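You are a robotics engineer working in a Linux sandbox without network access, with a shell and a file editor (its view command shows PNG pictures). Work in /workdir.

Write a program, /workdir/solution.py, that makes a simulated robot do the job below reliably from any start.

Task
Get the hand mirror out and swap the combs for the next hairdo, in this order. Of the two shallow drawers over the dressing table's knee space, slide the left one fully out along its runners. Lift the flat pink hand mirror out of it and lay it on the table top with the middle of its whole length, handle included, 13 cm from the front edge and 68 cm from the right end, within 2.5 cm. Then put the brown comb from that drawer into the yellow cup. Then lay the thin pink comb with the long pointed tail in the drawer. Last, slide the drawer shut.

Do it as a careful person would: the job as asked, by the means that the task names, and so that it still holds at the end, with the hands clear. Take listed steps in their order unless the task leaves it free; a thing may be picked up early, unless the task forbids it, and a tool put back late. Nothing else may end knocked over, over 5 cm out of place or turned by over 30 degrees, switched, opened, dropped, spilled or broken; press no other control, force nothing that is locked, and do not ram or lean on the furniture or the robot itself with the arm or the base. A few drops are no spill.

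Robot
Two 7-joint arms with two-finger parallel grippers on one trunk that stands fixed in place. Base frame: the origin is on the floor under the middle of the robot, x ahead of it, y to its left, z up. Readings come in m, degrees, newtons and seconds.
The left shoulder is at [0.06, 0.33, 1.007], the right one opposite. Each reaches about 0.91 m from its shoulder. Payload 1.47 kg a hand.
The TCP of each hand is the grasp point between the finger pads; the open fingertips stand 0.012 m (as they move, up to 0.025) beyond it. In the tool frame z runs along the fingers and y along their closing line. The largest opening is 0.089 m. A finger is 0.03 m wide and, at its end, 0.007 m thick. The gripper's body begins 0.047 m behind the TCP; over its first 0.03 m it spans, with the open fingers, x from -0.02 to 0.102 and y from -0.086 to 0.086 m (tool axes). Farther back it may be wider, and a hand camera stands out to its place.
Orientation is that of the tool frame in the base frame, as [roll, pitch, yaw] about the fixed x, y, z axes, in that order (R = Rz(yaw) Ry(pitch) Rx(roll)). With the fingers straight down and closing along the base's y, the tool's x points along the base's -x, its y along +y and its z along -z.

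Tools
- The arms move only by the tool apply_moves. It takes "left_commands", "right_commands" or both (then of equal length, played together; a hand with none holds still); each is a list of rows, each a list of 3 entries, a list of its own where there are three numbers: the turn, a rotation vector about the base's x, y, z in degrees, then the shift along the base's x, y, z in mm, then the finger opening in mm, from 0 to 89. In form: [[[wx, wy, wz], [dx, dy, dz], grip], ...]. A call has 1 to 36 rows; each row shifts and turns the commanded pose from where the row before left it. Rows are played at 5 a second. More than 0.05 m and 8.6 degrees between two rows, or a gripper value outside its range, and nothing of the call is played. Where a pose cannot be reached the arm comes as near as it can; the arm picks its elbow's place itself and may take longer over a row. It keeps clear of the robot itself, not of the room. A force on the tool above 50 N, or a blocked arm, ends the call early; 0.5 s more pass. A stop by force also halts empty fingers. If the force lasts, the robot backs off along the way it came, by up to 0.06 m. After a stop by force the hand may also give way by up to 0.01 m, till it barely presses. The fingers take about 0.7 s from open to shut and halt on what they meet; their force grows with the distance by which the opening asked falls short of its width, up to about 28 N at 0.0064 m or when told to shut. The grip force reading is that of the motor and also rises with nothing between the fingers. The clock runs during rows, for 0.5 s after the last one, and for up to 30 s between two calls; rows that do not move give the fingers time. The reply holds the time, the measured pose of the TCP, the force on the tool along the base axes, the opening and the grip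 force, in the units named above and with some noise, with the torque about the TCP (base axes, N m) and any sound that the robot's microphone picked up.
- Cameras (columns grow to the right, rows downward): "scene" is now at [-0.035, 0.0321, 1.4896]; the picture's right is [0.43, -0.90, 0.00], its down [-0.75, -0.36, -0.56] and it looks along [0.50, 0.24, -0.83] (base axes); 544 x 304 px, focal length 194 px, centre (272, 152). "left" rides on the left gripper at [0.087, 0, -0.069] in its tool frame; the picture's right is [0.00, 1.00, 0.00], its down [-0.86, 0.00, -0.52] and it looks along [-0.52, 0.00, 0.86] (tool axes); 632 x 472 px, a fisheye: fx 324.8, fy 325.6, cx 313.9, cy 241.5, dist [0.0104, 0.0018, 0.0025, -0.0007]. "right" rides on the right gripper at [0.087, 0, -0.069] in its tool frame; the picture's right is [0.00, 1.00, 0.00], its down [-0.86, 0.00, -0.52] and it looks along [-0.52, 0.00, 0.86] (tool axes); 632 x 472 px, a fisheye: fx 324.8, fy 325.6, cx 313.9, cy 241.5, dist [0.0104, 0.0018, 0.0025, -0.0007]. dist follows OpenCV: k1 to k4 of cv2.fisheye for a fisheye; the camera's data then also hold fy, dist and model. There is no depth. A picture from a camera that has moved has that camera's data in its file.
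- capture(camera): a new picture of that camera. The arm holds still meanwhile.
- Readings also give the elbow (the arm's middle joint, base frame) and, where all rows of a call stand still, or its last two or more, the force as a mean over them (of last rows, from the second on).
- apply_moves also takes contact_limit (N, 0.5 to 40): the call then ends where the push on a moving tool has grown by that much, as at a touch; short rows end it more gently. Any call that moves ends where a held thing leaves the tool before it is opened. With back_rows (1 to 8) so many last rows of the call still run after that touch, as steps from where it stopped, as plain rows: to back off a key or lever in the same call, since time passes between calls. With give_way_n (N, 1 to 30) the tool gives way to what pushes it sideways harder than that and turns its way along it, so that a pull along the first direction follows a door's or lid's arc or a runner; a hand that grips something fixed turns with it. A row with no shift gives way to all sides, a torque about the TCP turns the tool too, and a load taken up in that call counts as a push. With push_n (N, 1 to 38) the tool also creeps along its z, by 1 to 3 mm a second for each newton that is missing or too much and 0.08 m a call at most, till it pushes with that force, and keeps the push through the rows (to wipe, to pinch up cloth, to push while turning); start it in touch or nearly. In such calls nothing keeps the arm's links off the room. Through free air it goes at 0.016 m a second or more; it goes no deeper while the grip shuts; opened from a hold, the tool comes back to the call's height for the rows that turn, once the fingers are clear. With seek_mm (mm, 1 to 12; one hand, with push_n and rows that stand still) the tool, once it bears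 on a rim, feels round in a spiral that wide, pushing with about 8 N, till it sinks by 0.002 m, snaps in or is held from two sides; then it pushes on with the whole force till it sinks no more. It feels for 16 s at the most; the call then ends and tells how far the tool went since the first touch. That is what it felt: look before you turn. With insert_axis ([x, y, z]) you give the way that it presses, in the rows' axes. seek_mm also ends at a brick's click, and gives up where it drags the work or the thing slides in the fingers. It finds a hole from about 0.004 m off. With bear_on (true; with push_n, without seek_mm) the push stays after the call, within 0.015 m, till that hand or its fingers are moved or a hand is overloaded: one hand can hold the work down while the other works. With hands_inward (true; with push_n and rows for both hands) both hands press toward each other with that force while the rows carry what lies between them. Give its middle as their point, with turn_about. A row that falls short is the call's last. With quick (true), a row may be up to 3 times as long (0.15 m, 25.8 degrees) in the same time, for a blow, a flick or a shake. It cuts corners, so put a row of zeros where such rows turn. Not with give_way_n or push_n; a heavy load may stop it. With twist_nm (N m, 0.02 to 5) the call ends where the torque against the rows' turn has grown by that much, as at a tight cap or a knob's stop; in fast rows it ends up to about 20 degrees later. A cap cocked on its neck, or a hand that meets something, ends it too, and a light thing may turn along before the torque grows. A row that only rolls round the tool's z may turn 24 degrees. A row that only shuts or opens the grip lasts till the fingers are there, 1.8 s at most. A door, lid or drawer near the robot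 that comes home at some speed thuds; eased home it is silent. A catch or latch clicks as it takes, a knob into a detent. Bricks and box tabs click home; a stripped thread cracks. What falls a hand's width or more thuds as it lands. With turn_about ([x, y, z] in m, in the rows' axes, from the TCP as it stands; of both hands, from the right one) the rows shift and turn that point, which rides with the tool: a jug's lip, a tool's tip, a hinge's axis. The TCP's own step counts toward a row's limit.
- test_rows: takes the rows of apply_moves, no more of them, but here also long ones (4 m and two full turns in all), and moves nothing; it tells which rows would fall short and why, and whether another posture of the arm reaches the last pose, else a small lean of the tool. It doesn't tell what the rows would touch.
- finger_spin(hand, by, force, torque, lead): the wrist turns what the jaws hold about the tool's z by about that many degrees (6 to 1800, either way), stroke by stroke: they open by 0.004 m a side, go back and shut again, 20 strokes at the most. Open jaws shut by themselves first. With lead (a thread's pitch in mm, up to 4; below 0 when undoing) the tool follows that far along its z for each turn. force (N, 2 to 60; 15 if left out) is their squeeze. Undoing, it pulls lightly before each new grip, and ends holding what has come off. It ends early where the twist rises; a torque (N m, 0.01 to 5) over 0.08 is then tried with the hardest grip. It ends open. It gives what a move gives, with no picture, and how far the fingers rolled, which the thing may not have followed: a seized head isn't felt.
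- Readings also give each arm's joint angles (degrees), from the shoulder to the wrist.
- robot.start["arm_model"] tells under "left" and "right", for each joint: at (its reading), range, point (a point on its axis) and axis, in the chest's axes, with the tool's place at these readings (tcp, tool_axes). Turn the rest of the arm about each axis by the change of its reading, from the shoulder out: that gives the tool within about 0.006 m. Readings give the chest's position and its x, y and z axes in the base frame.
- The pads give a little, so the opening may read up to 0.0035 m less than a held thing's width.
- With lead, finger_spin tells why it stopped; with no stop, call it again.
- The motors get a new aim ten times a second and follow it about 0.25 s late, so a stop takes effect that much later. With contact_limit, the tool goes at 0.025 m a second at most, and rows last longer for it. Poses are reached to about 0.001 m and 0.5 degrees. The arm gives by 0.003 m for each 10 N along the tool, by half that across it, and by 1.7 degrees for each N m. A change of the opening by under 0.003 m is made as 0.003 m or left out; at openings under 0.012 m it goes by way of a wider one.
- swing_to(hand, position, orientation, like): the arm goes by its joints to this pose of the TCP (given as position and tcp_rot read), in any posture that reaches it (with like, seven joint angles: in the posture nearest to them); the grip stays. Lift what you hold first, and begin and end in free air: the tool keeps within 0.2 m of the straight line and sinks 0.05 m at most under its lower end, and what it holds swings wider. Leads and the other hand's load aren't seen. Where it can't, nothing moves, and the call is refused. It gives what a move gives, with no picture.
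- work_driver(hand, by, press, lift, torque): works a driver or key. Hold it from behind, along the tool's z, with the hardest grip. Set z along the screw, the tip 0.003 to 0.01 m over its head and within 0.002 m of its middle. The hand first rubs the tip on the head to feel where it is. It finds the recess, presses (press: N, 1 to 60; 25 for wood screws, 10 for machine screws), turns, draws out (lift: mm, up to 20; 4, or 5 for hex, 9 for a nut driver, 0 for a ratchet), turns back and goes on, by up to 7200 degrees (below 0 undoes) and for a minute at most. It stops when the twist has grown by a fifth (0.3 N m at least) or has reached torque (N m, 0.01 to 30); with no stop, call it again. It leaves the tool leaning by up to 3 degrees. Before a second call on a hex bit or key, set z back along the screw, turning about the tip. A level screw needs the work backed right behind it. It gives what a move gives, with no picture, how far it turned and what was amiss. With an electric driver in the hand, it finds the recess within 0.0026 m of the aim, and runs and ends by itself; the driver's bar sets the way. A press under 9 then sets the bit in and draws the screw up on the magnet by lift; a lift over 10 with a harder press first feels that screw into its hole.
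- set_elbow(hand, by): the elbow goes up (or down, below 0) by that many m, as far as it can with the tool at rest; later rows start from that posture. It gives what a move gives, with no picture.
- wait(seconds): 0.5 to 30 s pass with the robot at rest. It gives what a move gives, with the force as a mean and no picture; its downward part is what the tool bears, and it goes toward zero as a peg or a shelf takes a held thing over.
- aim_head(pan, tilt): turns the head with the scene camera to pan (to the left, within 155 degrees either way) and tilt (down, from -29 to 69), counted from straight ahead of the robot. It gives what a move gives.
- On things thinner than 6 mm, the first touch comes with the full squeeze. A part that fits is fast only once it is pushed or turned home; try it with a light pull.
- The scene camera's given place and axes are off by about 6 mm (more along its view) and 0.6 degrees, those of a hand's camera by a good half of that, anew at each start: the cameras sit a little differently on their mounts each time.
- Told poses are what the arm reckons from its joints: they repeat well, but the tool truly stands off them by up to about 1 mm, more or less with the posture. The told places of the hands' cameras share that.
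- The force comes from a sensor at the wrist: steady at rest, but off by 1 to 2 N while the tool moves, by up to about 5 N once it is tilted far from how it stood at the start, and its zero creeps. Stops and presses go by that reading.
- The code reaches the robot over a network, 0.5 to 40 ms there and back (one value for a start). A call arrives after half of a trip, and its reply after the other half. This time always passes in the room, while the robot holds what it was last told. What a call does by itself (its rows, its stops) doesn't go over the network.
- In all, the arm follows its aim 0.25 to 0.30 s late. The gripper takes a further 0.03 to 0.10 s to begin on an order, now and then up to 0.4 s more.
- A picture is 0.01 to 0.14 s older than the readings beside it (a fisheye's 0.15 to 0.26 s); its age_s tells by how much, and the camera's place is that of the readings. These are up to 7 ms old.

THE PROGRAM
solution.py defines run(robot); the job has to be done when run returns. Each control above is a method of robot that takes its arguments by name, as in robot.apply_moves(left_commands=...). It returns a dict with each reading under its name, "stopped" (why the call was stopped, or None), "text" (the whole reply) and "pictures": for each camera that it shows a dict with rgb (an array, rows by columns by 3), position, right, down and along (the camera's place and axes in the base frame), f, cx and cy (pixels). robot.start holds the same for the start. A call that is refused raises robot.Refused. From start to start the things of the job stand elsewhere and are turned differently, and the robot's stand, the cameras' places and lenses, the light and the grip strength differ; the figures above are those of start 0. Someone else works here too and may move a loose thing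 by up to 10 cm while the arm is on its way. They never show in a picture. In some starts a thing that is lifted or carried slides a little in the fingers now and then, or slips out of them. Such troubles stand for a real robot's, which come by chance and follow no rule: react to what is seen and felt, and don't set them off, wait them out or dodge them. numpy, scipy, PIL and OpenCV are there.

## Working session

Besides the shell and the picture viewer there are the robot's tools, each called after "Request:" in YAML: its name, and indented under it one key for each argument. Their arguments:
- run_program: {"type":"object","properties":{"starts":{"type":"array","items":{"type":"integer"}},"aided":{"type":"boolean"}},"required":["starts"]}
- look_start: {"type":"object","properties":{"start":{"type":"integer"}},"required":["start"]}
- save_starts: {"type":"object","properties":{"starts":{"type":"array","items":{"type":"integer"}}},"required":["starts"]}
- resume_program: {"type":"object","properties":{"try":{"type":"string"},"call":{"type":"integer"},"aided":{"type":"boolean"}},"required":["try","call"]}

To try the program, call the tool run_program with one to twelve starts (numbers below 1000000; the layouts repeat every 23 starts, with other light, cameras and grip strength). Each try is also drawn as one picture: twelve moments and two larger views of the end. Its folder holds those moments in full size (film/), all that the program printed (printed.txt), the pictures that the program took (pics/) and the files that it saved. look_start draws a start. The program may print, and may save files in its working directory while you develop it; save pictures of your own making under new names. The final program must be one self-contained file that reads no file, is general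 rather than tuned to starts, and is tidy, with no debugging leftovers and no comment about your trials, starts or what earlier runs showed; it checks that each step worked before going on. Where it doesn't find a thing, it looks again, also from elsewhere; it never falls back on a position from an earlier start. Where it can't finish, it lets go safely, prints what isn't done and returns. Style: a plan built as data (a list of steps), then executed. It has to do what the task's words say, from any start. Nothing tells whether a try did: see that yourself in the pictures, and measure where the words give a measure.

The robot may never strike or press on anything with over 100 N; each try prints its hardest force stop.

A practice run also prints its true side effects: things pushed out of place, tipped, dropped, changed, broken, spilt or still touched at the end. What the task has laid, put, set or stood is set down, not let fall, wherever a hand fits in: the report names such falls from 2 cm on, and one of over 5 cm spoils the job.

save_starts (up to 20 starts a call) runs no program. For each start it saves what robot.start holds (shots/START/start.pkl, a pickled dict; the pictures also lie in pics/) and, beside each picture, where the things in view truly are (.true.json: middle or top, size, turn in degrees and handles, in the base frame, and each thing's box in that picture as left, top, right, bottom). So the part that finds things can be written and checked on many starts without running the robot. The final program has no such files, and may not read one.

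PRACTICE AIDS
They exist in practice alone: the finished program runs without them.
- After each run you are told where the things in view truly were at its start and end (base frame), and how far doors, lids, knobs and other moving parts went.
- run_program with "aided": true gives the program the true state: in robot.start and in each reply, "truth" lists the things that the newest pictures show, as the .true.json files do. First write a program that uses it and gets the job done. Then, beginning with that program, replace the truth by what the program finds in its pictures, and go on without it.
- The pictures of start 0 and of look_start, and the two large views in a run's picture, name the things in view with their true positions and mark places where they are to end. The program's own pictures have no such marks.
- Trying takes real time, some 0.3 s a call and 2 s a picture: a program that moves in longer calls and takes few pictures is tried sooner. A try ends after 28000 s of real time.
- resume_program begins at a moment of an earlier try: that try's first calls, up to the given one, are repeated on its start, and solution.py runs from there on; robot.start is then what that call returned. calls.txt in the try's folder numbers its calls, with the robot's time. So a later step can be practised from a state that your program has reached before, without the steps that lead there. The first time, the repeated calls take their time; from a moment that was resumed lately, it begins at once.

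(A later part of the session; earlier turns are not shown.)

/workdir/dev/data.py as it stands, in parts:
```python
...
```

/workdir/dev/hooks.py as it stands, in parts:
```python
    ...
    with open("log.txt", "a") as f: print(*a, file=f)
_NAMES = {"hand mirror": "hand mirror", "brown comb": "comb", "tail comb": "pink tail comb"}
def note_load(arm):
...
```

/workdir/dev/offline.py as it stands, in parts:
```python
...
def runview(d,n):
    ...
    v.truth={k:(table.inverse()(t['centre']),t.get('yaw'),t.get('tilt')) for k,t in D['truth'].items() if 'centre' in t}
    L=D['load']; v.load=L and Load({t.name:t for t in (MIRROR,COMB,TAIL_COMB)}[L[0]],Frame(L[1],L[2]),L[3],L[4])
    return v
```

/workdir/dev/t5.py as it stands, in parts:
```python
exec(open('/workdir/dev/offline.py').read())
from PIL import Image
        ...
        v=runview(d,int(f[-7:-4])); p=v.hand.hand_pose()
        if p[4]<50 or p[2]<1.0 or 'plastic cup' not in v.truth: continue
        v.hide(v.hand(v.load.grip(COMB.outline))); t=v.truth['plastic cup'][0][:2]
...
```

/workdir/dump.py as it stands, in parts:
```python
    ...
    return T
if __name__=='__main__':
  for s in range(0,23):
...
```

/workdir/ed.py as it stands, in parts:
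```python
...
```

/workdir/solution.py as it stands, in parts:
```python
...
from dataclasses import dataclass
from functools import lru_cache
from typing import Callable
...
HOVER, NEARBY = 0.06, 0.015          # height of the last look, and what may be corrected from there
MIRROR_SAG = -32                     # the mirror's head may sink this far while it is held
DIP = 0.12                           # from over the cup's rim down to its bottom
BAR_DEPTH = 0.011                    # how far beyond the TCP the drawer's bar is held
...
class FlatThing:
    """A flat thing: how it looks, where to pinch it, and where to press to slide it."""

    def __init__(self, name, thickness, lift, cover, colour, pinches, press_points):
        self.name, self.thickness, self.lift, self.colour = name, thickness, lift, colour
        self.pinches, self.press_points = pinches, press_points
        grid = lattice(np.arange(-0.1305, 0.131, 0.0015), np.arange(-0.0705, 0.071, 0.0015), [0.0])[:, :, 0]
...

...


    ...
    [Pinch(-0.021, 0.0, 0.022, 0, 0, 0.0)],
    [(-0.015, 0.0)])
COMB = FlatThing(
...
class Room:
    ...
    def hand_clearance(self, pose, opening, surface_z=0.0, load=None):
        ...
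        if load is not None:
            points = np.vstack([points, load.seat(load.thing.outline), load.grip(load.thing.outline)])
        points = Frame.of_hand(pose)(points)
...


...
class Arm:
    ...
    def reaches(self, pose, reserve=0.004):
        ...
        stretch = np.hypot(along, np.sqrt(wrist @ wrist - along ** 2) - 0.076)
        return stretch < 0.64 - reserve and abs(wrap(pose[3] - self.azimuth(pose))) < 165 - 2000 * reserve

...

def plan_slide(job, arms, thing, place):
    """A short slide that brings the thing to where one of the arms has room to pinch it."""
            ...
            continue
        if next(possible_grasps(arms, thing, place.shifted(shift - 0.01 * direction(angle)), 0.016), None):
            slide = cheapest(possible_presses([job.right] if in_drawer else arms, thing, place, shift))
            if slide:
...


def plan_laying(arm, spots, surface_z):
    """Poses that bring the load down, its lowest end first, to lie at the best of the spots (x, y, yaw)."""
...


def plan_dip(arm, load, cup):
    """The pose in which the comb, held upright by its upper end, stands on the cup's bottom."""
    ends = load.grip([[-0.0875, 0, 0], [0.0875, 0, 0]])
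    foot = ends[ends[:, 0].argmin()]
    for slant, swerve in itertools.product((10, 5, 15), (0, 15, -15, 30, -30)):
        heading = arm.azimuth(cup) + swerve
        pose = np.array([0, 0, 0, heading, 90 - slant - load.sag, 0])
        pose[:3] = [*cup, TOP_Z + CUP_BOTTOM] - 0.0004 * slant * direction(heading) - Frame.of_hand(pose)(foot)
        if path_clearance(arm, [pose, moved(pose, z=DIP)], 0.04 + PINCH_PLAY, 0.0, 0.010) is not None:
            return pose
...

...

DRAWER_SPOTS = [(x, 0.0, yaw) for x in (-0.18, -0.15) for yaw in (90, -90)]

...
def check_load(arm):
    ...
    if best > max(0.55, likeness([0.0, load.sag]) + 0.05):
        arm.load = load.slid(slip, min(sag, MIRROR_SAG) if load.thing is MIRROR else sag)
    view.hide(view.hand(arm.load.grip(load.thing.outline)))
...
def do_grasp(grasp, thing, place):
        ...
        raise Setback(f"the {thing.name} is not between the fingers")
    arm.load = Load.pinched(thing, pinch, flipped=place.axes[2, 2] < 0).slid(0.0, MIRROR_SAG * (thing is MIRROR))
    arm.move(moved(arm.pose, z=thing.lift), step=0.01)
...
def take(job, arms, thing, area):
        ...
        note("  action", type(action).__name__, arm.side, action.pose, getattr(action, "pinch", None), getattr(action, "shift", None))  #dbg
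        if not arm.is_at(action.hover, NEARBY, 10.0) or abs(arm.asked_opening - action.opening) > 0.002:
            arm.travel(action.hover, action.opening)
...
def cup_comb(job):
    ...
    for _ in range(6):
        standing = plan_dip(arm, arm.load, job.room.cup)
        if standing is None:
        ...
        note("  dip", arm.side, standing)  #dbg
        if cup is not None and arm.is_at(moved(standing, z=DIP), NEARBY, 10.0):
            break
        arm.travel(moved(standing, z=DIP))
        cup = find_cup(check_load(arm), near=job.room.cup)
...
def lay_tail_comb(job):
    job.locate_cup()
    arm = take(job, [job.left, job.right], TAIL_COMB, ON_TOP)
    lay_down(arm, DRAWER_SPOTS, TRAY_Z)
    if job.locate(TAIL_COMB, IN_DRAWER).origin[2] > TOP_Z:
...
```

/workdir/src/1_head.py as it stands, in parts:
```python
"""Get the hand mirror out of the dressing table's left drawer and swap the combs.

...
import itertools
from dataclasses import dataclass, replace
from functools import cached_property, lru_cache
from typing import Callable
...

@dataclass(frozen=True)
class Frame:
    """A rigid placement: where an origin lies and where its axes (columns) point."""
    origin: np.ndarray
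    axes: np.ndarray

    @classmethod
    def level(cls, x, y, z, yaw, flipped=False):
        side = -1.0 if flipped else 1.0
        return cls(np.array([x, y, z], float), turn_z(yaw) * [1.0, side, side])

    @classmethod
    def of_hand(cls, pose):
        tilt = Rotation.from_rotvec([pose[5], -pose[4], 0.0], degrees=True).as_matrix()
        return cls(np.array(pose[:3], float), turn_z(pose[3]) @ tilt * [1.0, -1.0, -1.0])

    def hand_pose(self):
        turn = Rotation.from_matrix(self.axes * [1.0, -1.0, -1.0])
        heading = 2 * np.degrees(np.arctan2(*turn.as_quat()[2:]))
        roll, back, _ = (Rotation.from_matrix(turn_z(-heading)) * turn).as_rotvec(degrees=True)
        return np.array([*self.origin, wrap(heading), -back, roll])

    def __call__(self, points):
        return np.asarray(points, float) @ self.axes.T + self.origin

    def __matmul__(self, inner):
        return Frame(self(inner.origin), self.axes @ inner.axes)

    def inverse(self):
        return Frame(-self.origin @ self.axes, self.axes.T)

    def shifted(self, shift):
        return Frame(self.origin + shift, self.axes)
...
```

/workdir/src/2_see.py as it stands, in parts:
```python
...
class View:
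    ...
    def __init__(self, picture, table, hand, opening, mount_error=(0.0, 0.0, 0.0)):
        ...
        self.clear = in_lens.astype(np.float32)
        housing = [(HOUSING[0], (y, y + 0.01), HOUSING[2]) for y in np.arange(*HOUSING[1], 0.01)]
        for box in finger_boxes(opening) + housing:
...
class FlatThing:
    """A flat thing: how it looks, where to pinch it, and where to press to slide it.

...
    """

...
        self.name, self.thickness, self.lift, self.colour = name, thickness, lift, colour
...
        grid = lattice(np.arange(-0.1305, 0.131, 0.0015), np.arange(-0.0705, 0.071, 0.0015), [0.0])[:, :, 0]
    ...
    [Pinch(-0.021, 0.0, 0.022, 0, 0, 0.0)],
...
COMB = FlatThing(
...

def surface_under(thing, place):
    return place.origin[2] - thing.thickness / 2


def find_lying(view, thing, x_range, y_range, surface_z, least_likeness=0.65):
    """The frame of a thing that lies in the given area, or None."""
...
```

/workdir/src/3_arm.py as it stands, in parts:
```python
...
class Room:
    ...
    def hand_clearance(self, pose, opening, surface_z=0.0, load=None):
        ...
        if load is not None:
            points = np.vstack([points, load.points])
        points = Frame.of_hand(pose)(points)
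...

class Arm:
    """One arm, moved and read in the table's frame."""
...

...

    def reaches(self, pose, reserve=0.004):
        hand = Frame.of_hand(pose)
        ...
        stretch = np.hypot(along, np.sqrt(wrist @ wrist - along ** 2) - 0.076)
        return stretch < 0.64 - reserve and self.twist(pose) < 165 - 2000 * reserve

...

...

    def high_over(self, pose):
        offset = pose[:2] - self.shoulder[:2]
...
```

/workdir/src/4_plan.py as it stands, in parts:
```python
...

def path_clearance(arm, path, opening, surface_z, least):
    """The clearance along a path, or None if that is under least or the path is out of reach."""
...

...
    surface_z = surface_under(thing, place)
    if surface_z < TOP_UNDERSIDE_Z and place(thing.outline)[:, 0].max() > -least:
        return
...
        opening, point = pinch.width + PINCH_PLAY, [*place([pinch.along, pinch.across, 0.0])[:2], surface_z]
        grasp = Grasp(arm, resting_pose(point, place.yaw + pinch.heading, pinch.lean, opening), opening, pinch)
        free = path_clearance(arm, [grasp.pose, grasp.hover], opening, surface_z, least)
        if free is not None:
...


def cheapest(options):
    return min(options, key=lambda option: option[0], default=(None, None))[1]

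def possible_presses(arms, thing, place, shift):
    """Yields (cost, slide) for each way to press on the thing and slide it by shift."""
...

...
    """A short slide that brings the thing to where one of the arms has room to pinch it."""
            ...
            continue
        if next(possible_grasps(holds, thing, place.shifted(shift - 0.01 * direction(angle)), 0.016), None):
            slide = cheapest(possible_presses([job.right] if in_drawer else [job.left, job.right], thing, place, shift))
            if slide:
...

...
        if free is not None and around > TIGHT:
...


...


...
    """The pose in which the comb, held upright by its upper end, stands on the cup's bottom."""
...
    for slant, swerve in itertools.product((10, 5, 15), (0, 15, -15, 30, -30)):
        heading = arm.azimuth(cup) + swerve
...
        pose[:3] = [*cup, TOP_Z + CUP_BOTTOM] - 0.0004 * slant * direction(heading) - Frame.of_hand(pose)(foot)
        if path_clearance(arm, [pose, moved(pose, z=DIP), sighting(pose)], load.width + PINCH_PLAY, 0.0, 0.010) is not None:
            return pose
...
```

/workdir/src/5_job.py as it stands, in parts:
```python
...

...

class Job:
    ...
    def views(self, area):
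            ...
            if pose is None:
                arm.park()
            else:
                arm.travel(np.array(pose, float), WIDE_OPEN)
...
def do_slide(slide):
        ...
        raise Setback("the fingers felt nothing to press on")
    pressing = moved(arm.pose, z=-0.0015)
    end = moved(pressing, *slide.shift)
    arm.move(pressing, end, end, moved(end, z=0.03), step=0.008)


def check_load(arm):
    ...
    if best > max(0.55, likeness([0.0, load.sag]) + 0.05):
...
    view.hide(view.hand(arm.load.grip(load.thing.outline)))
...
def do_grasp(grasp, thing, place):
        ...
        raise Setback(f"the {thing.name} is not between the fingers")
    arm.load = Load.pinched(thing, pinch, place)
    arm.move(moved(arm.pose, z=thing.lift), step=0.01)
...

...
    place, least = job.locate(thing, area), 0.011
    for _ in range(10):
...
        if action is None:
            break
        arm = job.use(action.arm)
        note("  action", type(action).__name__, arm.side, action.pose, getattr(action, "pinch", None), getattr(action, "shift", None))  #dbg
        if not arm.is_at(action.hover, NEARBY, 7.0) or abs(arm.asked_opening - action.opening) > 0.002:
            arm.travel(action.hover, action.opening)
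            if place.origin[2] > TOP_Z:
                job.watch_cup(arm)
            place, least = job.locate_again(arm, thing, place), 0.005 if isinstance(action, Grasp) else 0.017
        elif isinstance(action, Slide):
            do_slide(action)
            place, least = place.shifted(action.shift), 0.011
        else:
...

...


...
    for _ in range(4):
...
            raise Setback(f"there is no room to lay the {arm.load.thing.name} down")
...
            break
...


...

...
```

View /workdir/pics/a.png

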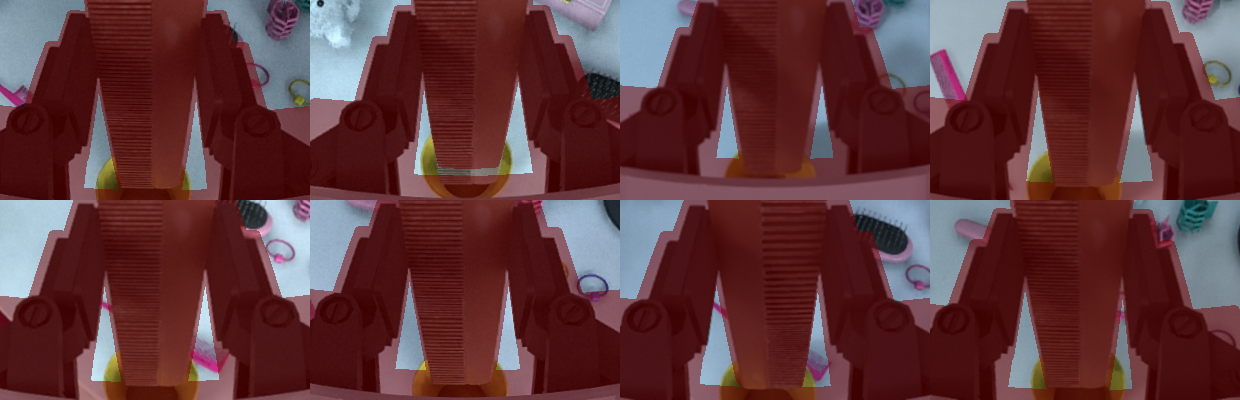

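```bash
cd /workdir && python3 - <<'EOF'
from ed import *
sub(S,"(y, y + 0.01), (-0.05, -0.043))","(y, y + 0.01), HOUSING[2])")
cut(P,'def possible_grasps(','def cheapest(','''def possible_grasps(holds, thing, place, least):
    """Yields (cost, grasp) for each hold (arm, pinch) that can take the thing and lift it straight up."""
    surface_z = surface_under(thing, place)
    if surface_z < TOP_UNDERSIDE_Z and place(thing.outline)[:, 0].max() > -least:
        return
    for arm, pinch in holds:
        opening, point = pinch.width + PINCH_PLAY, [*place([pinch.along, pinch.across, 0.0])[:2], surface_z]
        grasp = Grasp(arm, resting_pose(point, place.yaw + pinch.heading, pinch.lean, opening), opening, pinch)
        free = path_clearance(arm, [grasp.pose, grasp.hover], opening, surface_z, least)
        if free is not None:
            second_choice = arm is not holds[0][0]
            at_hand = arm.is_at(grasp.hover, NEARBY, 7.0)
            yield pinch.cost + 0.4 * second_choice + 40 * (AMPLE - free) + arm.twist(grasp.pose) / 600 - at_hand, grasp


''')
sub(P,'def plan_slide(job, arms, thing, place):','def plan_slide(job, holds, thing, place):')
sub(P,'possible_grasps(arms, thing, place.shifted','possible_grasps(holds, thing, place.shifted')
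sub(P,'[job.right] if in_drawer else arms,','[job.right] if in_drawer else [job.left, job.right],')
cut(P,'def plan_laying(','def plan_dip(','''def possible_layings(arm, load, spots):
    """Yields (cost, (pose over it, pose at it)) for each spot (x, y, surface z, yaw) where the load can be laid."""
    thing, flipped = load.thing, load.seat.axes[2, 2] > 0
    for (rank, (x, y, z, yaw)), sag in itertools.product(enumerate(spots), thing.sags or [load.sag]):
        lying = Frame.level(x, y, z + thing.thickness / 2, yaw, flipped)
        hand = lying @ load.slid(0.0, sag).grip.inverse()
        down = moved(hand.hand_pose(), z=max(0.0, z - hand(hand_points(round(1000 * load.width)))[:, 2].min()))
        over = moved(down, z=0.025 + max(0.0, z - hand(load.points)[:, 2].min()))
        free = path_clearance(arm, [over, down, moved(down, z=HOVER)], load.width + PINCH_PLAY, z, TIGHT)
        around = arm.job.room.clearance(lying(thing.outline) + [0, 0, AMPLE])
        if free is not None and around > TIGHT:
            yield 40 * (AMPLE - min(free, around)) + 0.03 * rank + abs(sag) / 100 + arm.twist(down) / 900, (over, down)


''')
sub(P,"pose = np.array([0, 0, 0, heading, 90 - slant - load.sag, 0])","pose = np.array([0, 0, 0, heading, 90 - slant - raised, 0])")
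sub(P,"    foot = ends[ends[:, 0].argmin()]\n","""    foot, head = ends[ends[:, 0].argsort()]
    raised = np.degrees(np.arctan2(foot[2] - head[2], head[0] - foot[0]))
""")
sub(P,"[pose, moved(pose, z=DIP)], 0.04 + PINCH_PLAY","[pose, moved(pose, z=DIP), sighting(pose)], load.width + PINCH_PLAY")
sub(P,'def plan_dip(','''def sighting(standing):
    """The pose, a little short of the cup, from which the camera sees it past the comb."""
    return moved(standing, *-0.03 * direction(standing[3])[:2], DIP)


def plan_dip(''')
cut(A,'@dataclass(frozen=True)\nclass Load','class Arm:','''@dataclass(frozen=True)
class Load:
    """A thing in the fingers: the spot it came from and, in tool axes, how it sat then and where it is pinched."""
    thing: FlatThing
    width: float
    came_from: tuple
    seat: Frame
    pivot: np.ndarray
    sag: float = 0.0

    @classmethod
    def pinched(cls, thing, pinch, place=None):
        place = place or Frame.level(0, 0, 0, 0)
        point, z = place([pinch.along, pinch.across, 0.0]), surface_under(thing, place)
        to_tool = Frame.of_hand(resting_pose([*point[:2], z], place.yaw + pinch.heading, pinch.lean, pinch.width)).inverse()
        return cls(thing, pinch.width, (*place.origin[:2], z, place.yaw), to_tool @ place, to_tool(point))

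    @property
    def grip(self):
        tilt = Rotation.from_euler("y", self.sag, degrees=True).as_matrix()
        return Frame(self.pivot - tilt @ self.pivot, tilt) @ self.seat

    @cached_property
    def points(self):
        """Its outline as it sits now, and as it may come to sit."""
        return np.vstack([self.slid(0.0, sag).grip(self.thing.outline) for sag in (self.sag, *self.thing.sags[-1:])])

    def slid(self, by, sag):
        return replace(self, seat=self.seat.shifted(by * self.seat.axes[:, 0]), sag=sag)


''')
sub(A,"np.vstack([points, load.seat(load.thing.outline), load.grip(load.thing.outline)])","np.vstack([points, load.points])")
sub(A,"abs(wrap(pose[3] - self.azimuth(pose))) < 165","self.twist(pose) < 165")
sub(A,"    def reaches(self","""    def twist(self, pose):
        return abs(wrap(pose[3] - self.azimuth(pose)))

    def reaches(self""")
sub(P,'''def surface_under(thing, place):
    return place.origin[2] - thing.thickness / 2


''','')
sub(S,'def find_lying(','''def surface_under(thing, place):
    return place.origin[2] - thing.thickness / 2


def find_lying(''')
sub(H,"import dataclass\n","import dataclass, replace\n"); sub(H,"import lru_cache","import cached_property, lru_cache")
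sub(H,"MIRROR_SAG = -32                     # the mirror's head may sink this far while it is held\n","")
sub(S,'''    """A flat thing: how it looks, where to pinch it, and where to press to slide it."""

    def __init__(self, name, thickness, lift, cover, colour, pinches, press_points):''','''    """A flat thing: how it looks, where to pinch it, and where to press to slide it.

    A heavy one swivels in the fingers; sags are angles that it may come to, the greatest last.
    """

    def __init__(self, name, thickness, lift, cover, colour, pinches, press_points, sags=()):''')
sub(S,"self.pinches, self.press_points = pinches, press_points","self.pinches, self.press_points, self.sags = pinches, press_points, sags")
sub(S,"    [(-0.015, 0.0)])","    [(-0.015, 0.0)], (-8, -16, -24, -32))")
sub(J,"DRAWER_SPOTS = [(x, 0.0, yaw) for x in (-0.18, -0.15) for yaw in (90, -90)]",'''# Where to lay things: x, y, the surface's height and the turn, the best first.
MIRROR_SPOTS = [(*MIRROR_GOAL, TOP_Z, yaw) for yaw in (-60, -90, -30, 0, 30, 60, 90, -120, 120)]
DRAWER_SPOTS = [(-0.15, 0.0, TRAY_Z, side * yaw) for yaw in (90, 60, 120, 30, 150, 5, 175) for side in (1, -1)]''')
sub(J,"arm.load = load.slid(slip, min(sag, MIRROR_SAG) if load.thing is MIRROR else sag)","arm.load = load.slid(slip, sag)")
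sub(J,"Load.pinched(thing, pinch, flipped=place.axes[2, 2] < 0).slid(0.0, MIRROR_SAG * (thing is MIRROR))","Load.pinched(thing, pinch, place)")
cut(J,'def take(','        if action is None:','''def take(job, arms, thing, area, serves):
    """Picks the thing up in a hold that serves, after sliding it to where the fingers fit; gives the arm."""
    holds = [(arm, pinch) for arm in arms for pinch in thing.pinches if serves(arm, Load.pinched(thing, pinch))]
    place, least = job.locate(thing, area), 0.011
    for _ in range(10):
        action = (cheapest(possible_grasps(holds, thing, place, least)) or plan_slide(job, holds, thing, place)
                  or cheapest(possible_grasps(holds, thing, place, 0.003)))
''')
sub(J,"arm.is_at(action.hover, NEARBY, 10.0)","arm.is_at(action.hover, NEARBY, 7.0)")
cut(J,'def lay_down(','    arm.park()\n    place = job.locate_again(arm, MIRROR','''def can_lay(spots):
    return lambda arm, load: any(possible_layings(arm, load, spots))


def lay_down(arm, spots):
    """Carries the load to one of the spots, lowers it until it rests, and lets go."""
    for _ in range(4):
        laying = cheapest(possible_layings(arm, arm.load, spots))
        if laying is None:
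            raise Setback(f"there is no room to lay the {arm.load.thing.name} down")
        over, down = laying
        if arm.is_at(over, NEARBY, 7.0):
            break
        arm.travel(over)
        check_load(arm)
    arm.move(over, step=0.01)
    touched = (arm.feel(moved(down, z=0.004), limit=6, step=0.004)
               or arm.play([moved(down, z=-0.008)], 0.0015, contact_limit=3))
    note("  laid", touched, down, arm.pose - arm.unwound(down), arm.opening)  #dbg
    if not touched or arm.pose[2] > down[2] + 0.012:
        raise Setback(f"the {arm.load.thing.name} did not come to rest")
    arm.release()
    arm.move(moved(arm.pose, z=HOVER), step=0.015)


def lay_mirror(job):
    arm = take(job, [job.right], MIRROR, IN_DRAWER, can_lay(MIRROR_SPOTS))
    job.watch_cup(arm)
    lay_down(arm, MIRROR_SPOTS)
''')
sub(A,"    def high_over(",'''    def release(self):
        width, self.load = self.load.width, None
        self.set_fingers(max(width, self.opening) + PINCH_PLAY)

    def high_over(''')
cut(J,'def cup_comb(','    job.watch_cup(arm)\n    cup = None','''def cup_comb(job):
    job.locate_cup()
    arm = take(job, [job.right, job.left], COMB, IN_DRAWER, lambda arm, load: plan_dip(arm, load) is not None)
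''')
sub(J,"plan_dip(arm, arm.load, job.room.cup)","plan_dip(arm, arm.load)")
sub(P,"def plan_dip(arm, load, cup):","def plan_dip(arm, load):")
sub(P,"    ends = load.grip([[-0.0875, 0, 0], [0.0875, 0, 0]])","    cup, ends = arm.job.room.cup, load.grip([[-0.0875, 0, 0], [0.0875, 0, 0]])")
sub(J,"arm.is_at(moved(standing, z=DIP), NEARBY, 10.0)","arm.is_at(sighting(standing), NEARBY, 7.0)")
sub(J,"arm.travel(moved(standing, z=DIP))","arm.travel(sighting(standing))")
sub(J,'''    arm.load = None
    arm.set_fingers(arm.opening + PINCH_PLAY)
    arm.move(backed_off(arm.pose, 0.09)''','''    arm.release()
    arm.move(backed_off(arm.pose, 0.09)''')
sub(J,'''TAIL_COMB, ON_TOP)
    lay_down(arm, DRAWER_SPOTS, TRAY_Z)''','''TAIL_COMB, ON_TOP, can_lay(DRAWER_SPOTS))
    lay_down(arm, DRAWER_SPOTS)''')
sub(J,"lay_down(arm, DRAWER_SPOTS, TRAY_Z)","lay_down(arm, [arm.load.came_from] + DRAWER_SPOTS)")
EOF
cat > dev/t2.py <<'EOF'
exec(open('/workdir/dev/offline.py').read())
class R: pass
def setup(s):
    r=R(); r.start=start(s); job=Job(r)
    p,T,e=survey(s,'drawer'); p,T1,e=survey(s,'table'); T={**T1,**T}
    job.table=Frame.level(e[0],e[1],0,0); job.room.drawer_out=.32; job.room.cup=(np.array(T['plastic cup']['centre'])-e)[:2]
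    return job,T,e
def holds_of(job,thing):
    arms=[job.right] if thing is MIRROR else [job.left,job.right] if thing is TAIL_COMB else [job.right,job.left]
    serves={MIRROR:can_lay(MIRROR_SPOTS),TAIL_COMB:can_lay(DRAWER_SPOTS),COMB:lambda a,l:plan_dip(a,l) is not None}[thing]
    return [(a,p) for a in arms for p in thing.pinches if serves(a,Load.pinched(thing,p))]
if __name__=='__main__':
  for s in [int(a) for a in sys.argv[1:]] or range(23):
    job,T,e=setup(s); out=[]; t0=time.time()
    for thing,n in ((MIRROR,'hand mirror'),(COMB,'comb'),(TAIL_COMB,'pink tail comb')):
        v,_,_=sview(s,'table' if thing is TAIL_COMB else 'drawer')
        c=np.array(T[n]['centre'])-e
        place=find_lying(v,thing,(c[0]-.02,c[0]+.02),(c[1]-.02,c[1]+.02),TOP_Z if thing is TAIL_COMB else TRAY_Z); place=Frame(c,place.axes)
        job.room.cup_is_filled=thing is TAIL_COMB; holds=holds_of(job,thing)
        g=cheapest(possible_grasps(holds,thing,place,.011)); txt=f'({len(holds)}) '
        if not g:
            sl=plan_slide(job,holds,thing,place)
            if sl: txt+=f'slide {sl.arm.side[0]} {sl.pose[3:5]} {sl.shift[:2]} '; g=cheapest(possible_grasps(holds,thing,place.shifted(sl.shift),.011))
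        txt+=f'{g.arm.side[0]} a{g.pinch.along} h{g.pinch.heading} l{g.pinch.lean}' if g else f'NONE {c[:2]} {place.yaw:.0f}'
        if g and thing is not COMB: txt+=' lay %s'%np.round(cheapest(possible_layings(g.arm,Load.pinched(thing,g.pinch),MIRROR_SPOTS if thing is MIRROR else DRAWER_SPOTS))[1][3:5])
        out.append(txt)
    print(s,re.sub(' +',' ',' | '.join(out)),'%.0fs'%(time.time()-t0))
EOF
python3 dev/t2.py; python3 dev/t5.py
```

```text
0 (1) slide r [ 0. 45.] [-0.075 0. ] r a-0.021 h0 l0 lay [-60. 8.] | (8) slide r [0. 0.] [0.06 0. ] r a-0.05 h180 l8 | (126) slide l [-45. 25.] [-0.026 0.015] l a0.065 h0 l-8 lay [90. -8.] 5s
1 (1) slide r [0. 0.] [0.03 0. ] r a-0.021 h0 l0 lay [-60. 8.] | (8) slide r [ 0. 45.] [-0.052 -0.03 ] r a0.05 h0 l8 | (130) l a0.045 h0 l8 lay [-90. 8.] 5s
2 (1) r a-0.021 h0 l0 lay [-60. 8.] | (8) slide r [-45. 45.] [-0.117 0.067] r a0.05 h0 l-8 | (130) l a0.045 h0 l16 lay [-90. 16.] 4s
3 (1) slide r [0. 0.] [0.03 0. ] r a-0.021 h0 l0 lay [-60. 8.] | (8) slide r [ 0. 45.] [-0.06 0. ] r a0.05 h0 l8 | (130) l a0.045 h0 l8 lay [-90. 8.] 4s
4 (1) slide r [0. 0.] [0.045 0. ] r a-0.021 h0 l0 lay [-60. 8.] | (8) r a-0.05 h180 l8 | (126) l a0.045 h0 l8 lay [-90. 8.] 4s
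5 (1) r a-0.021 h0 l0 lay [-60. 8.] | (8) slide r [ 0. 45.] [-0.06 0. ] r a0.05 h0 l8 | (122) slide l [-45. 25.] [0.045 0. ] l a-0.035 h0 l8 lay [-90. 8.] 5s
6 (1) slide r [0. 0.] [0.03 0. ] r a-0.021 h0 l0 lay [-60. 8.] | (8) slide r [ 0. 45.] [-0.06 0. ] r a-0.05 h180 l8 | (130) l a0.045 h180 l8 lay [-90. 8.] 5s
7 (1) r a-0.021 h0 l0 lay [-60. 8.] | (8) slide r [ 0. 45.] [-0.06 0. ] r a-0.05 h180 l8 | (126) slide l [-45. 25.] [0.03 0. ] l a-0.035 h180 l-8 lay [-150. -8.] 5s
8 (1) slide r [0. 0.] [0.03 0. ] r a-0.021 h0 l0 lay [-60. 8.] | (8) r a-0.05 h180 l8 | (129) l a0.045 h180 l8 lay [-90. 8.] 4s
9 (1) r a-0.021 h0 l0 lay [-30. 8.] | (8) slide r [ 0. 45.] [-0.105 0. ] r a0.05 h0 l8 | (126) slide l [-45. 25.] [-0.045 0. ] l a0.025 h0 l24 lay [-60. 24.] 4s
10 (1) slide r [0. 0.] [0.03 0. ] r a-0.021 h0 l0 lay [-30. 8.] | (8) slide r [ 0. 45.] [-0.09 0. ] r a0.05 h0 l8 | (129) l a0.045 h0 l8 lay [-90. 8.] 4s
11 (1) r a-0.021 h0 l0 lay [-30. 8.] | (8) slide r [ 0. 45.] [-0.06 0. ] r a-0.05 h180 l8 | (129) l a0.045 h180 l8 lay [-90. 8.] 4s
12 (1) r a-0.021 h0 l0 lay [-30. 8.] | (8) slide r [ 0. 45.] [-0.06 0. ] r a-0.05 h180 l8 | (126) slide l [ 0. 25.] [-0.067 0.117] l a0.045 h0 l8 lay [-90. 8.] 5s
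13 (1) r a-0.021 h0 l0 lay [-60. 8.] | (8) slide r [ 0. 45.] [-0.026 -0.015] r a0.05 h0 l8 | (130) l a-0.035 h0 l24 lay [-90. 24.] 4s
14 (1) r a-0.021 h0 l0 lay [-30. 8.] | (8) slide r [ 0. 45.] [-0.045 0. ] r a-0.05 h180 l8 | (126) l a0.045 h0 l16 lay [-60. 16.] 4s
15 (1) r a-0.021 h0 l0 lay [-30. 8.] | (8) slide r [ 0. 45.] [-0.045 0. ] r a-0.05 h180 l8 | (129) l a0.045 h180 l8 lay [-90. 8.] 5s
16 (1) r a-0.021 h0 l0 lay [-60. 8.] | (8) slide r [ 0. 45.] [-0.045 0. ] r a-0.05 h180 l8 | (130) l a0.045 h0 l8 lay [-90. 8.] 5s
17 (1) r a-0.021 h0 l0 lay [-60. 8.] | (8) slide r [ 0. 45.] [-0.045 0. ] r a-0.05 h180 l8 | (129) l a0.025 h0 l16 lay [-90. 16.] 4s
18 (1) slide r [0. 0.] [0.03 0. ] r a-0.021 h0 l0 lay [-30. 8.] | (8) slide r [ 0. 45.] [-0.045 0. ] r a0.05 h0 l8 | (128) NONE [0.198 0.097] 89 5s
19 (1) r a-0.021 h0 l0 lay [-60. 8.] | (8) slide r [ 0. 45.] [-0.105 0. ] r a0.05 h0 l8 | (129) l a0.09 h0 l-16 lay [-90. -16.] 4s
20 (1) slide r [0. 0.] [0.045 0. ] r a-0.021 h0 l0 lay [-60. 8.] | (8) r a0.05 h0 l8 | (130) l a0.045 h180 l8 lay [-90. 8.] 4s
21 (1) r a-0.021 h0 l0 lay [-60. 8.] | (8) slide r [ 0. 45.] [-0.075 0. ] r a0.05 h0 l8 | (126) l a0.09 h0 l8 lay [-90. 8.] 4s
22 (1) r a-0.021 h0 l0 lay [-60. 8.] | (8) slide r [ 0. 45.] [-0.045 0. ] r a-0.05 h180 l8 | (126) l a0.045 h180 l8 lay [-90. 8.] 5sTraceback (most recent call last):
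  File "/workdir/dev/t5.py", line 8, in <module>
    v=runview(d,int(f[-7:-4])); p=v.hand.hand_pose()
  File "<string>", line 31, in runview
TypeError: Load.__init__() missing 1 required positional argument: 'pivot'
```

```bash
cd /workdir && python3 - <<'EOF'
from ed import *
cut(P,'def sighting(','def plan_dip(','''def sighting(standing):
    """The pose over the cup from which the camera sees its rim on both sides of the comb."""
    return np.array([*moved(standing, z=DIP)[:4], 74.0, 0.0])


''')
s=open('/workdir/dev/offline.py').read().replace("[L[0]],Frame(","[L[0]],0.04,None,Frame("); open('/workdir/dev/offline.py','w').write(s)
EOF
python3 dev/t5.py; cat > /tmp/t.py <<'EOF'
__name__='x'
exec(open('/workdir/dev/t2.py').read().replace("exec(open('/workdir/dev/offline.py').read())","__name__='__main__';exec(open('/workdir/dev/offline.py').read());__name__='x'"))
for s in range(23):
    job,T,e=setup(s); f=lambda n:((np.array(T[n]['centre'])-e)[:2],T[n]['yaw'])
    print(s,e[:2],'cup',job.room.cup,'tail',*f('pink tail comb'),'comb',*f('comb'),'mir',f('hand mirror')[0][0].round(3), 'brush', f('nail brush')[0] if 'nail brush' in T else None)
print(T.get('nail brush'))
EOF
python3 /tmp/t.py | sed 's/  */ /g'; python3 - <<'EOF'
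import sys; sys.path[:0]=['/workdir/dev','/workdir']
from data import survey
from PIL import Image
import numpy as np
Image.fromarray(np.hstack([survey(18,'table')[0]['rgb'],survey(2,'drawer')[0]['rgb']])).save('/workdir/pics/a.png')
EOF
```

```text
019_start22 v093.pkl [1.5 1. ]
/020_start1 v100.pkl [0.5 2. ]
/020_start3 v100.pkl [-1.5  1. ]
/020_start4 v090.pkl [-1.5 -0. ]
/020_start5 v090.pkl [0.  1.5]
/020_start6 v100.pkl [-0.5 -0.5]
/020_start7 v092.pkl [-2. -2.]
/020_start8 v089.pkl [0.5 1. ]
0 [0.6 0.182] cup [ 0.043 -0.058] tail [ 0.158 -0.032] 72.0 comb [-0.246 0.009] -90.0 mir -0.029 brush [ 0.061 -0.001]
1 [0.6 0.083] cup [0.149 0.097] tail [ 0.05 -0.021] -112.0 comb [-0.053 0.032] -47.0 mir -0.213 brush [ 0.057 -0.001]
2 [0.65 0.033] cup [ 0.178 -0.029] tail [0.109 0.143] 43.0 comb [-0.004 -0.088] -176.0 mir -0.172 brush [ 0.054 -0.001]
3 [0.6 0.083] cup [ 0.104 -0.076] tail [0.093 0.115] -30.0 comb [-0.046 -0.001] -85.0 mir -0.218 brush [ 0.044 -0.001]
4 [0.6 0.133] cup [ 0.064 -0.077] tail [0.073 0.091] 66.0 comb [-0.121 -0.001] -85.0 mir -0.231 brush [-0.031 -0.001]
5 [0.6 0.133] cup [ 0.036 -0.045] tail [0.106 0.022] -87.0 comb [-0.047 -0.001] -85.0 mir -0.175 brush [ 0.043 -0.001]
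6 [0.6 0.083] cup [ 0.096 -0.114] tail [0.117 0.139] -117.0 comb [-0.04 -0.001] -85.0 mir -0.22 brush [ 0.05 -0.001]
7 [0.6 0.133] cup [ 0.046 -0.013] tail [0.114 0.072] -90.0 comb [-0.048 -0.034] 83.0 mir -0.16 brush [ 0.04 -0.001]
8 [0.6 0.133] cup [ 0.168 -0.09 ] tail [0.079 0.158] 169.0 comb [-0.113 -0.001] -85.0 mir -0.223 brush [-0.023 -0.001]
9 [0.65 0.133] cup [0.037 0.069] tail [0.184 0.164] -72.0 comb [-0.001 0.019] 95.0 mir -0.134 brush [ 0.066 -0.001]
10 [0.65 0.083] cup [ 0.1 -0.076] tail [0.074 0.152] 45.0 comb [-0.017 -0.032] 86.0 mir -0.217 brush [ 0.04 -0.001]
11 [0.65 0.083] cup [0.182 0.041] tail [0.113 0.139] -178.0 comb [-0.039 -0.001] -85.0 mir -0.156 brush [ 0.051 -0.001]
12 [0.65 0.083] cup [ 0.052 -0.022] tail [0.174 0.064] 78.0 comb [-0.037 -0.001] -85.0 mir -0.188 brush [ 0.053 -0.001]
13 [0.6 0.083] cup [ 0.122 -0.086] tail [0.097 0.038] -32.0 comb [-0.065 0.033] -69.0 mir -0.208 brush [ 0.023 -0.001]
14 [0.65 0.083] cup [ 0.053 -0.028] tail [0.102 0.131] -31.0 comb [-0.044 0.014] 69.0 mir -0.194 brush [ 0.052 -0.001]
15 [0.65 0.083] cup [ 0.042 -0.104] tail [0.129 0.154] 140.0 comb [-0.061 -0.001] -85.0 mir -0.201 brush [ 0.029 -0.001]
16 [0.6 0.083] cup [ 0.052 -0.1 ] tail [0.107 0.058] -49.0 comb [-0.052 -0.001] -85.0 mir -0.191 brush [ 0.038 -0.001]
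17 [0.6 0.133] cup [0.193 0.052] tail [0.057 0.106] -63.0 comb [-0.059 -0.001] -85.0 mir -0.203 brush [ 0.031 -0.001]
18 [0.65 0.083] cup [0.132 0.039] tail [0.198 0.097] 90.0 comb [-0.058 -0.023] 79.0 mir -0.214 brush [ 0.062 -0.001]
19 [0.6 0.133] cup [0.153 0.033] tail [0.047 0.065] -95.0 comb [ 0.002 -0.015] 85.0 mir -0.158 brush [ 0.075 -0.001]
20 [0.6 0.033] cup [ 0.127 -0.084] tail [0.118 0.083] 118.0 comb [-0.117 -0.012] 84.0 mir -0.231 brush [-0.031 -0.001]
21 [0.6 0.083] cup [0.095 0.042] tail [0.096 0.139] 17.0 comb [-0.032 -0.012] -92.0 mir -0.182 brush [ 0.057 -0.001]
22 [0.6 0.083] cup [ 0.084 -0.042] tail [0.108 0.173] -92.0 comb [-0.055 -0.001] -85.0 mir -0.165 brush [ 0.035 -0.001]
{'name': 'nail brush', 'centre': [0.635, 0.082, 0.667], 'size': [0.095, 0.036, 0.034], 'yaw': -90.0, 'tilt': 0, 'foot_top_z': [0.65, 0.684]}
```

View /workdir/pics/a.png

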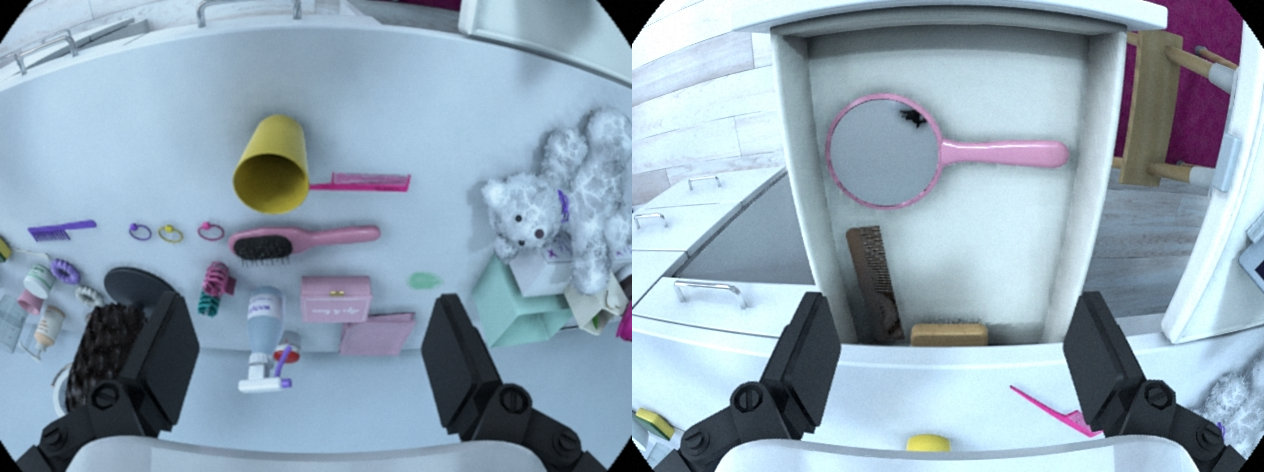

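```bash
cd /workdir && python3 - <<'EOF'
from ed import *
cut(P,'@dataclass(frozen=True)\nclass Slide','def path_clearance(','''@dataclass(frozen=True)
class Slide:
    """A planned slide; pose is where the fingertips touch the thing, shifts lead from there to each waypoint."""
    arm: Arm
    pose: np.ndarray
    shifts: list
    opening: float = PRESS_OPENING

    @property
    def poised(self):
        return moved(self.pose, z=0.008)

    @property
    def hover(self):
        return backed_off(self.poised, HOVER)

    def path_from(self, pose):
        waypoints = [moved(pose, *shift) for shift in self.shifts]
        return [pose, *np.repeat(waypoints, 2, axis=0), moved(waypoints[-1], z=0.03)]


''')
cut(P,'def possible_presses(','def possible_layings(','''def possible_presses(arms, thing, place, shifts):
    """Yields (cost, slide) for each way to press on the thing and slide it along."""
    surface_z = surface_under(thing, place)
    for arm, (rank, point), heading, lean in itertools.product(
            arms, enumerate(thing.press_points), (0, 45, -45, 90, -90), (10, 25, 45)):
        top = [*place([*point, 0.0])[:2], surface_z + thing.thickness]
        slide = Slide(arm, resting_pose(top, heading, lean, PRESS_OPENING), shifts)
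        free = path_clearance(arm, [slide.hover, *slide.path_from(slide.pose)], PRESS_OPENING, surface_z, TIGHT)
        if free is not None:
            yield 100 * (AMPLE - free) + 0.03 * rank + abs(lean - 25) / 200 + abs(heading) / 300, slide


def plan_slide(job, holds, thing, place):
    """A short slide, straight or round a corner, that brings the thing to where one of the holds fits."""
    in_drawer = place.origin[2] < TOP_Z
    arms = [job.right] if in_drawer else [job.left, job.right]
    outline = place(thing.outline) + [0, 0, AMPLE]
    gap = min(job.room.clearance(outline) - 0.002, 0.010)
    for length, angle in itertools.product(np.arange(0.03, 0.25, 0.015), (180, 0, 150, 210, 90, 270, 120, 240, 45, 315)):
        shift = length * direction(angle)
        if not in_drawer and place.shifted(shift).origin[0] < 0.05:
            continue
        if not any(possible_grasps(holds, thing, place.shifted(shift - 0.01 * direction(angle)), 0.016)):
            continue
        for shifts in ([shift * [1, 0, 0], shift], [shift * [0, 1, 0], shift], [shift]):
            on_the_way = np.vstack([np.linspace(a, b, 8) for a, b in zip([0 * shift, *shifts], shifts)])
            if all(job.room.clearance(outline + offset) > gap for offset in on_the_way):
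                slide = cheapest(possible_presses(arms, thing, place, shifts))
                if slide:
                    return slide
    return None


''')
sub(J,'''    pressing = moved(arm.pose, z=-0.0015)
    end = moved(pressing, *slide.shift)
    arm.move(pressing, end, end, moved(end, z=0.03), step=0.008)
''','''    arm.move(*slide.path_from(moved(arm.pose, z=-0.0015)), step=0.008)
''')
sub(J,"place.shifted(action.shift)","place.shifted(action.shifts[-1])"); sub(J,'getattr(action, "shift", None)','getattr(action, "shifts", None)')
sub(J,"[(-0.15, 0.0, TRAY_Z","[(-0.167, 0.0, TRAY_Z")
EOF
python3 dev/t2.py 0 2 4 5 7 9 12 13 18 19; cat > /tmp/t.py <<'EOF'
exec(open('/workdir/dev/offline.py').read())
for d in sorted(glob.glob('/workdir/runs/019_*')+glob.glob('/workdir/runs/020_*')):
    res={0:[],1:[]}
    for f in sorted(glob.glob(d+'/v*.pkl')):
        v=runview(d,int(f[-7:-4])); p=v.hand.hand_pose()
        if v.load or p[2]<1.04 or 'plastic cup' not in v.truth: continue
        t=v.truth['plastic cup'][0]; filled='comb' in v.truth and np.linalg.norm(v.truth['comb'][0]-t)<0.06
        if sum(r[0]==v.side[0] for r in res[filled])>=1: continue
        c=find_cup(v)
        if c is None: res[filled].append(v.side[0]+' None'); continue
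        rim=CUP_OUTLINE[1::2]*[.85,.85,1]+[*c,0]
        m=cv2.fillConvexPoly(np.zeros(v.clear.shape,np.uint8),cv2.convexHull(np.round(v.project(rim)).astype(np.int32)),1)
        res[filled].append(v.side[0]+' %.2f e%.0f'%(yellow_share(v,m),1000*np.linalg.norm(c-t[:2])))
    print(d[-11:],res)
EOF
python3 /tmp/t.py
```

```text
019_start22 {0: ['l 0.90 e3', 'r 0.98 e3'], 1: ['l 0.82 e4', 'r 0.55 e2']}
/020_start0 {0: ['l 0.88 e5'], 1: []}
/020_start1 {0: ['l 1.00 e1', 'r 0.95 e11'], 1: ['l 0.87 e1', 'r 0.46 e12']}
/020_start3 {0: ['l 0.89 e2', 'r 0.94 e6'], 1: []}
/020_start4 {0: ['l 0.95 e8', 'r 0.96 e5'], 1: ['l 0.83 e9', 'r 0.49 e5']}
/020_start5 {0: ['l 0.88 e6', 'r 0.93 e4'], 1: ['l 0.72 e6', 'r 0.49 e4']}
/020_start6 {0: ['l 0.85 e2', 'r 0.97 e3'], 1: ['l 0.84 e4', 'r 0.51 e4']}
/020_start7 {0: ['l 0.94 e3', 'r 0.95 e5'], 1: ['l 0.88 e3', 'r 0.51 e6']}
/020_start8 {0: ['l 0.85 e3', 'r 0.96 e6'], 1: ['l 0.80 e3', 'r 0.44 e5']}Traceback (most recent call last):
  File "/workdir/dev/t2.py", line 23, in <module>
    if sl: txt+=f'slide {sl.arm.side[0]} {sl.pose[3:5]} {sl.shift[:2]} '; g=cheapest(possible_grasps(holds,thing,place.shifted(sl.shift),.011))
                                                         ^^^^^^^^
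AttributeError: 'Slide' object has no attribute 'shift'. Did you mean: 'shifts'?
```

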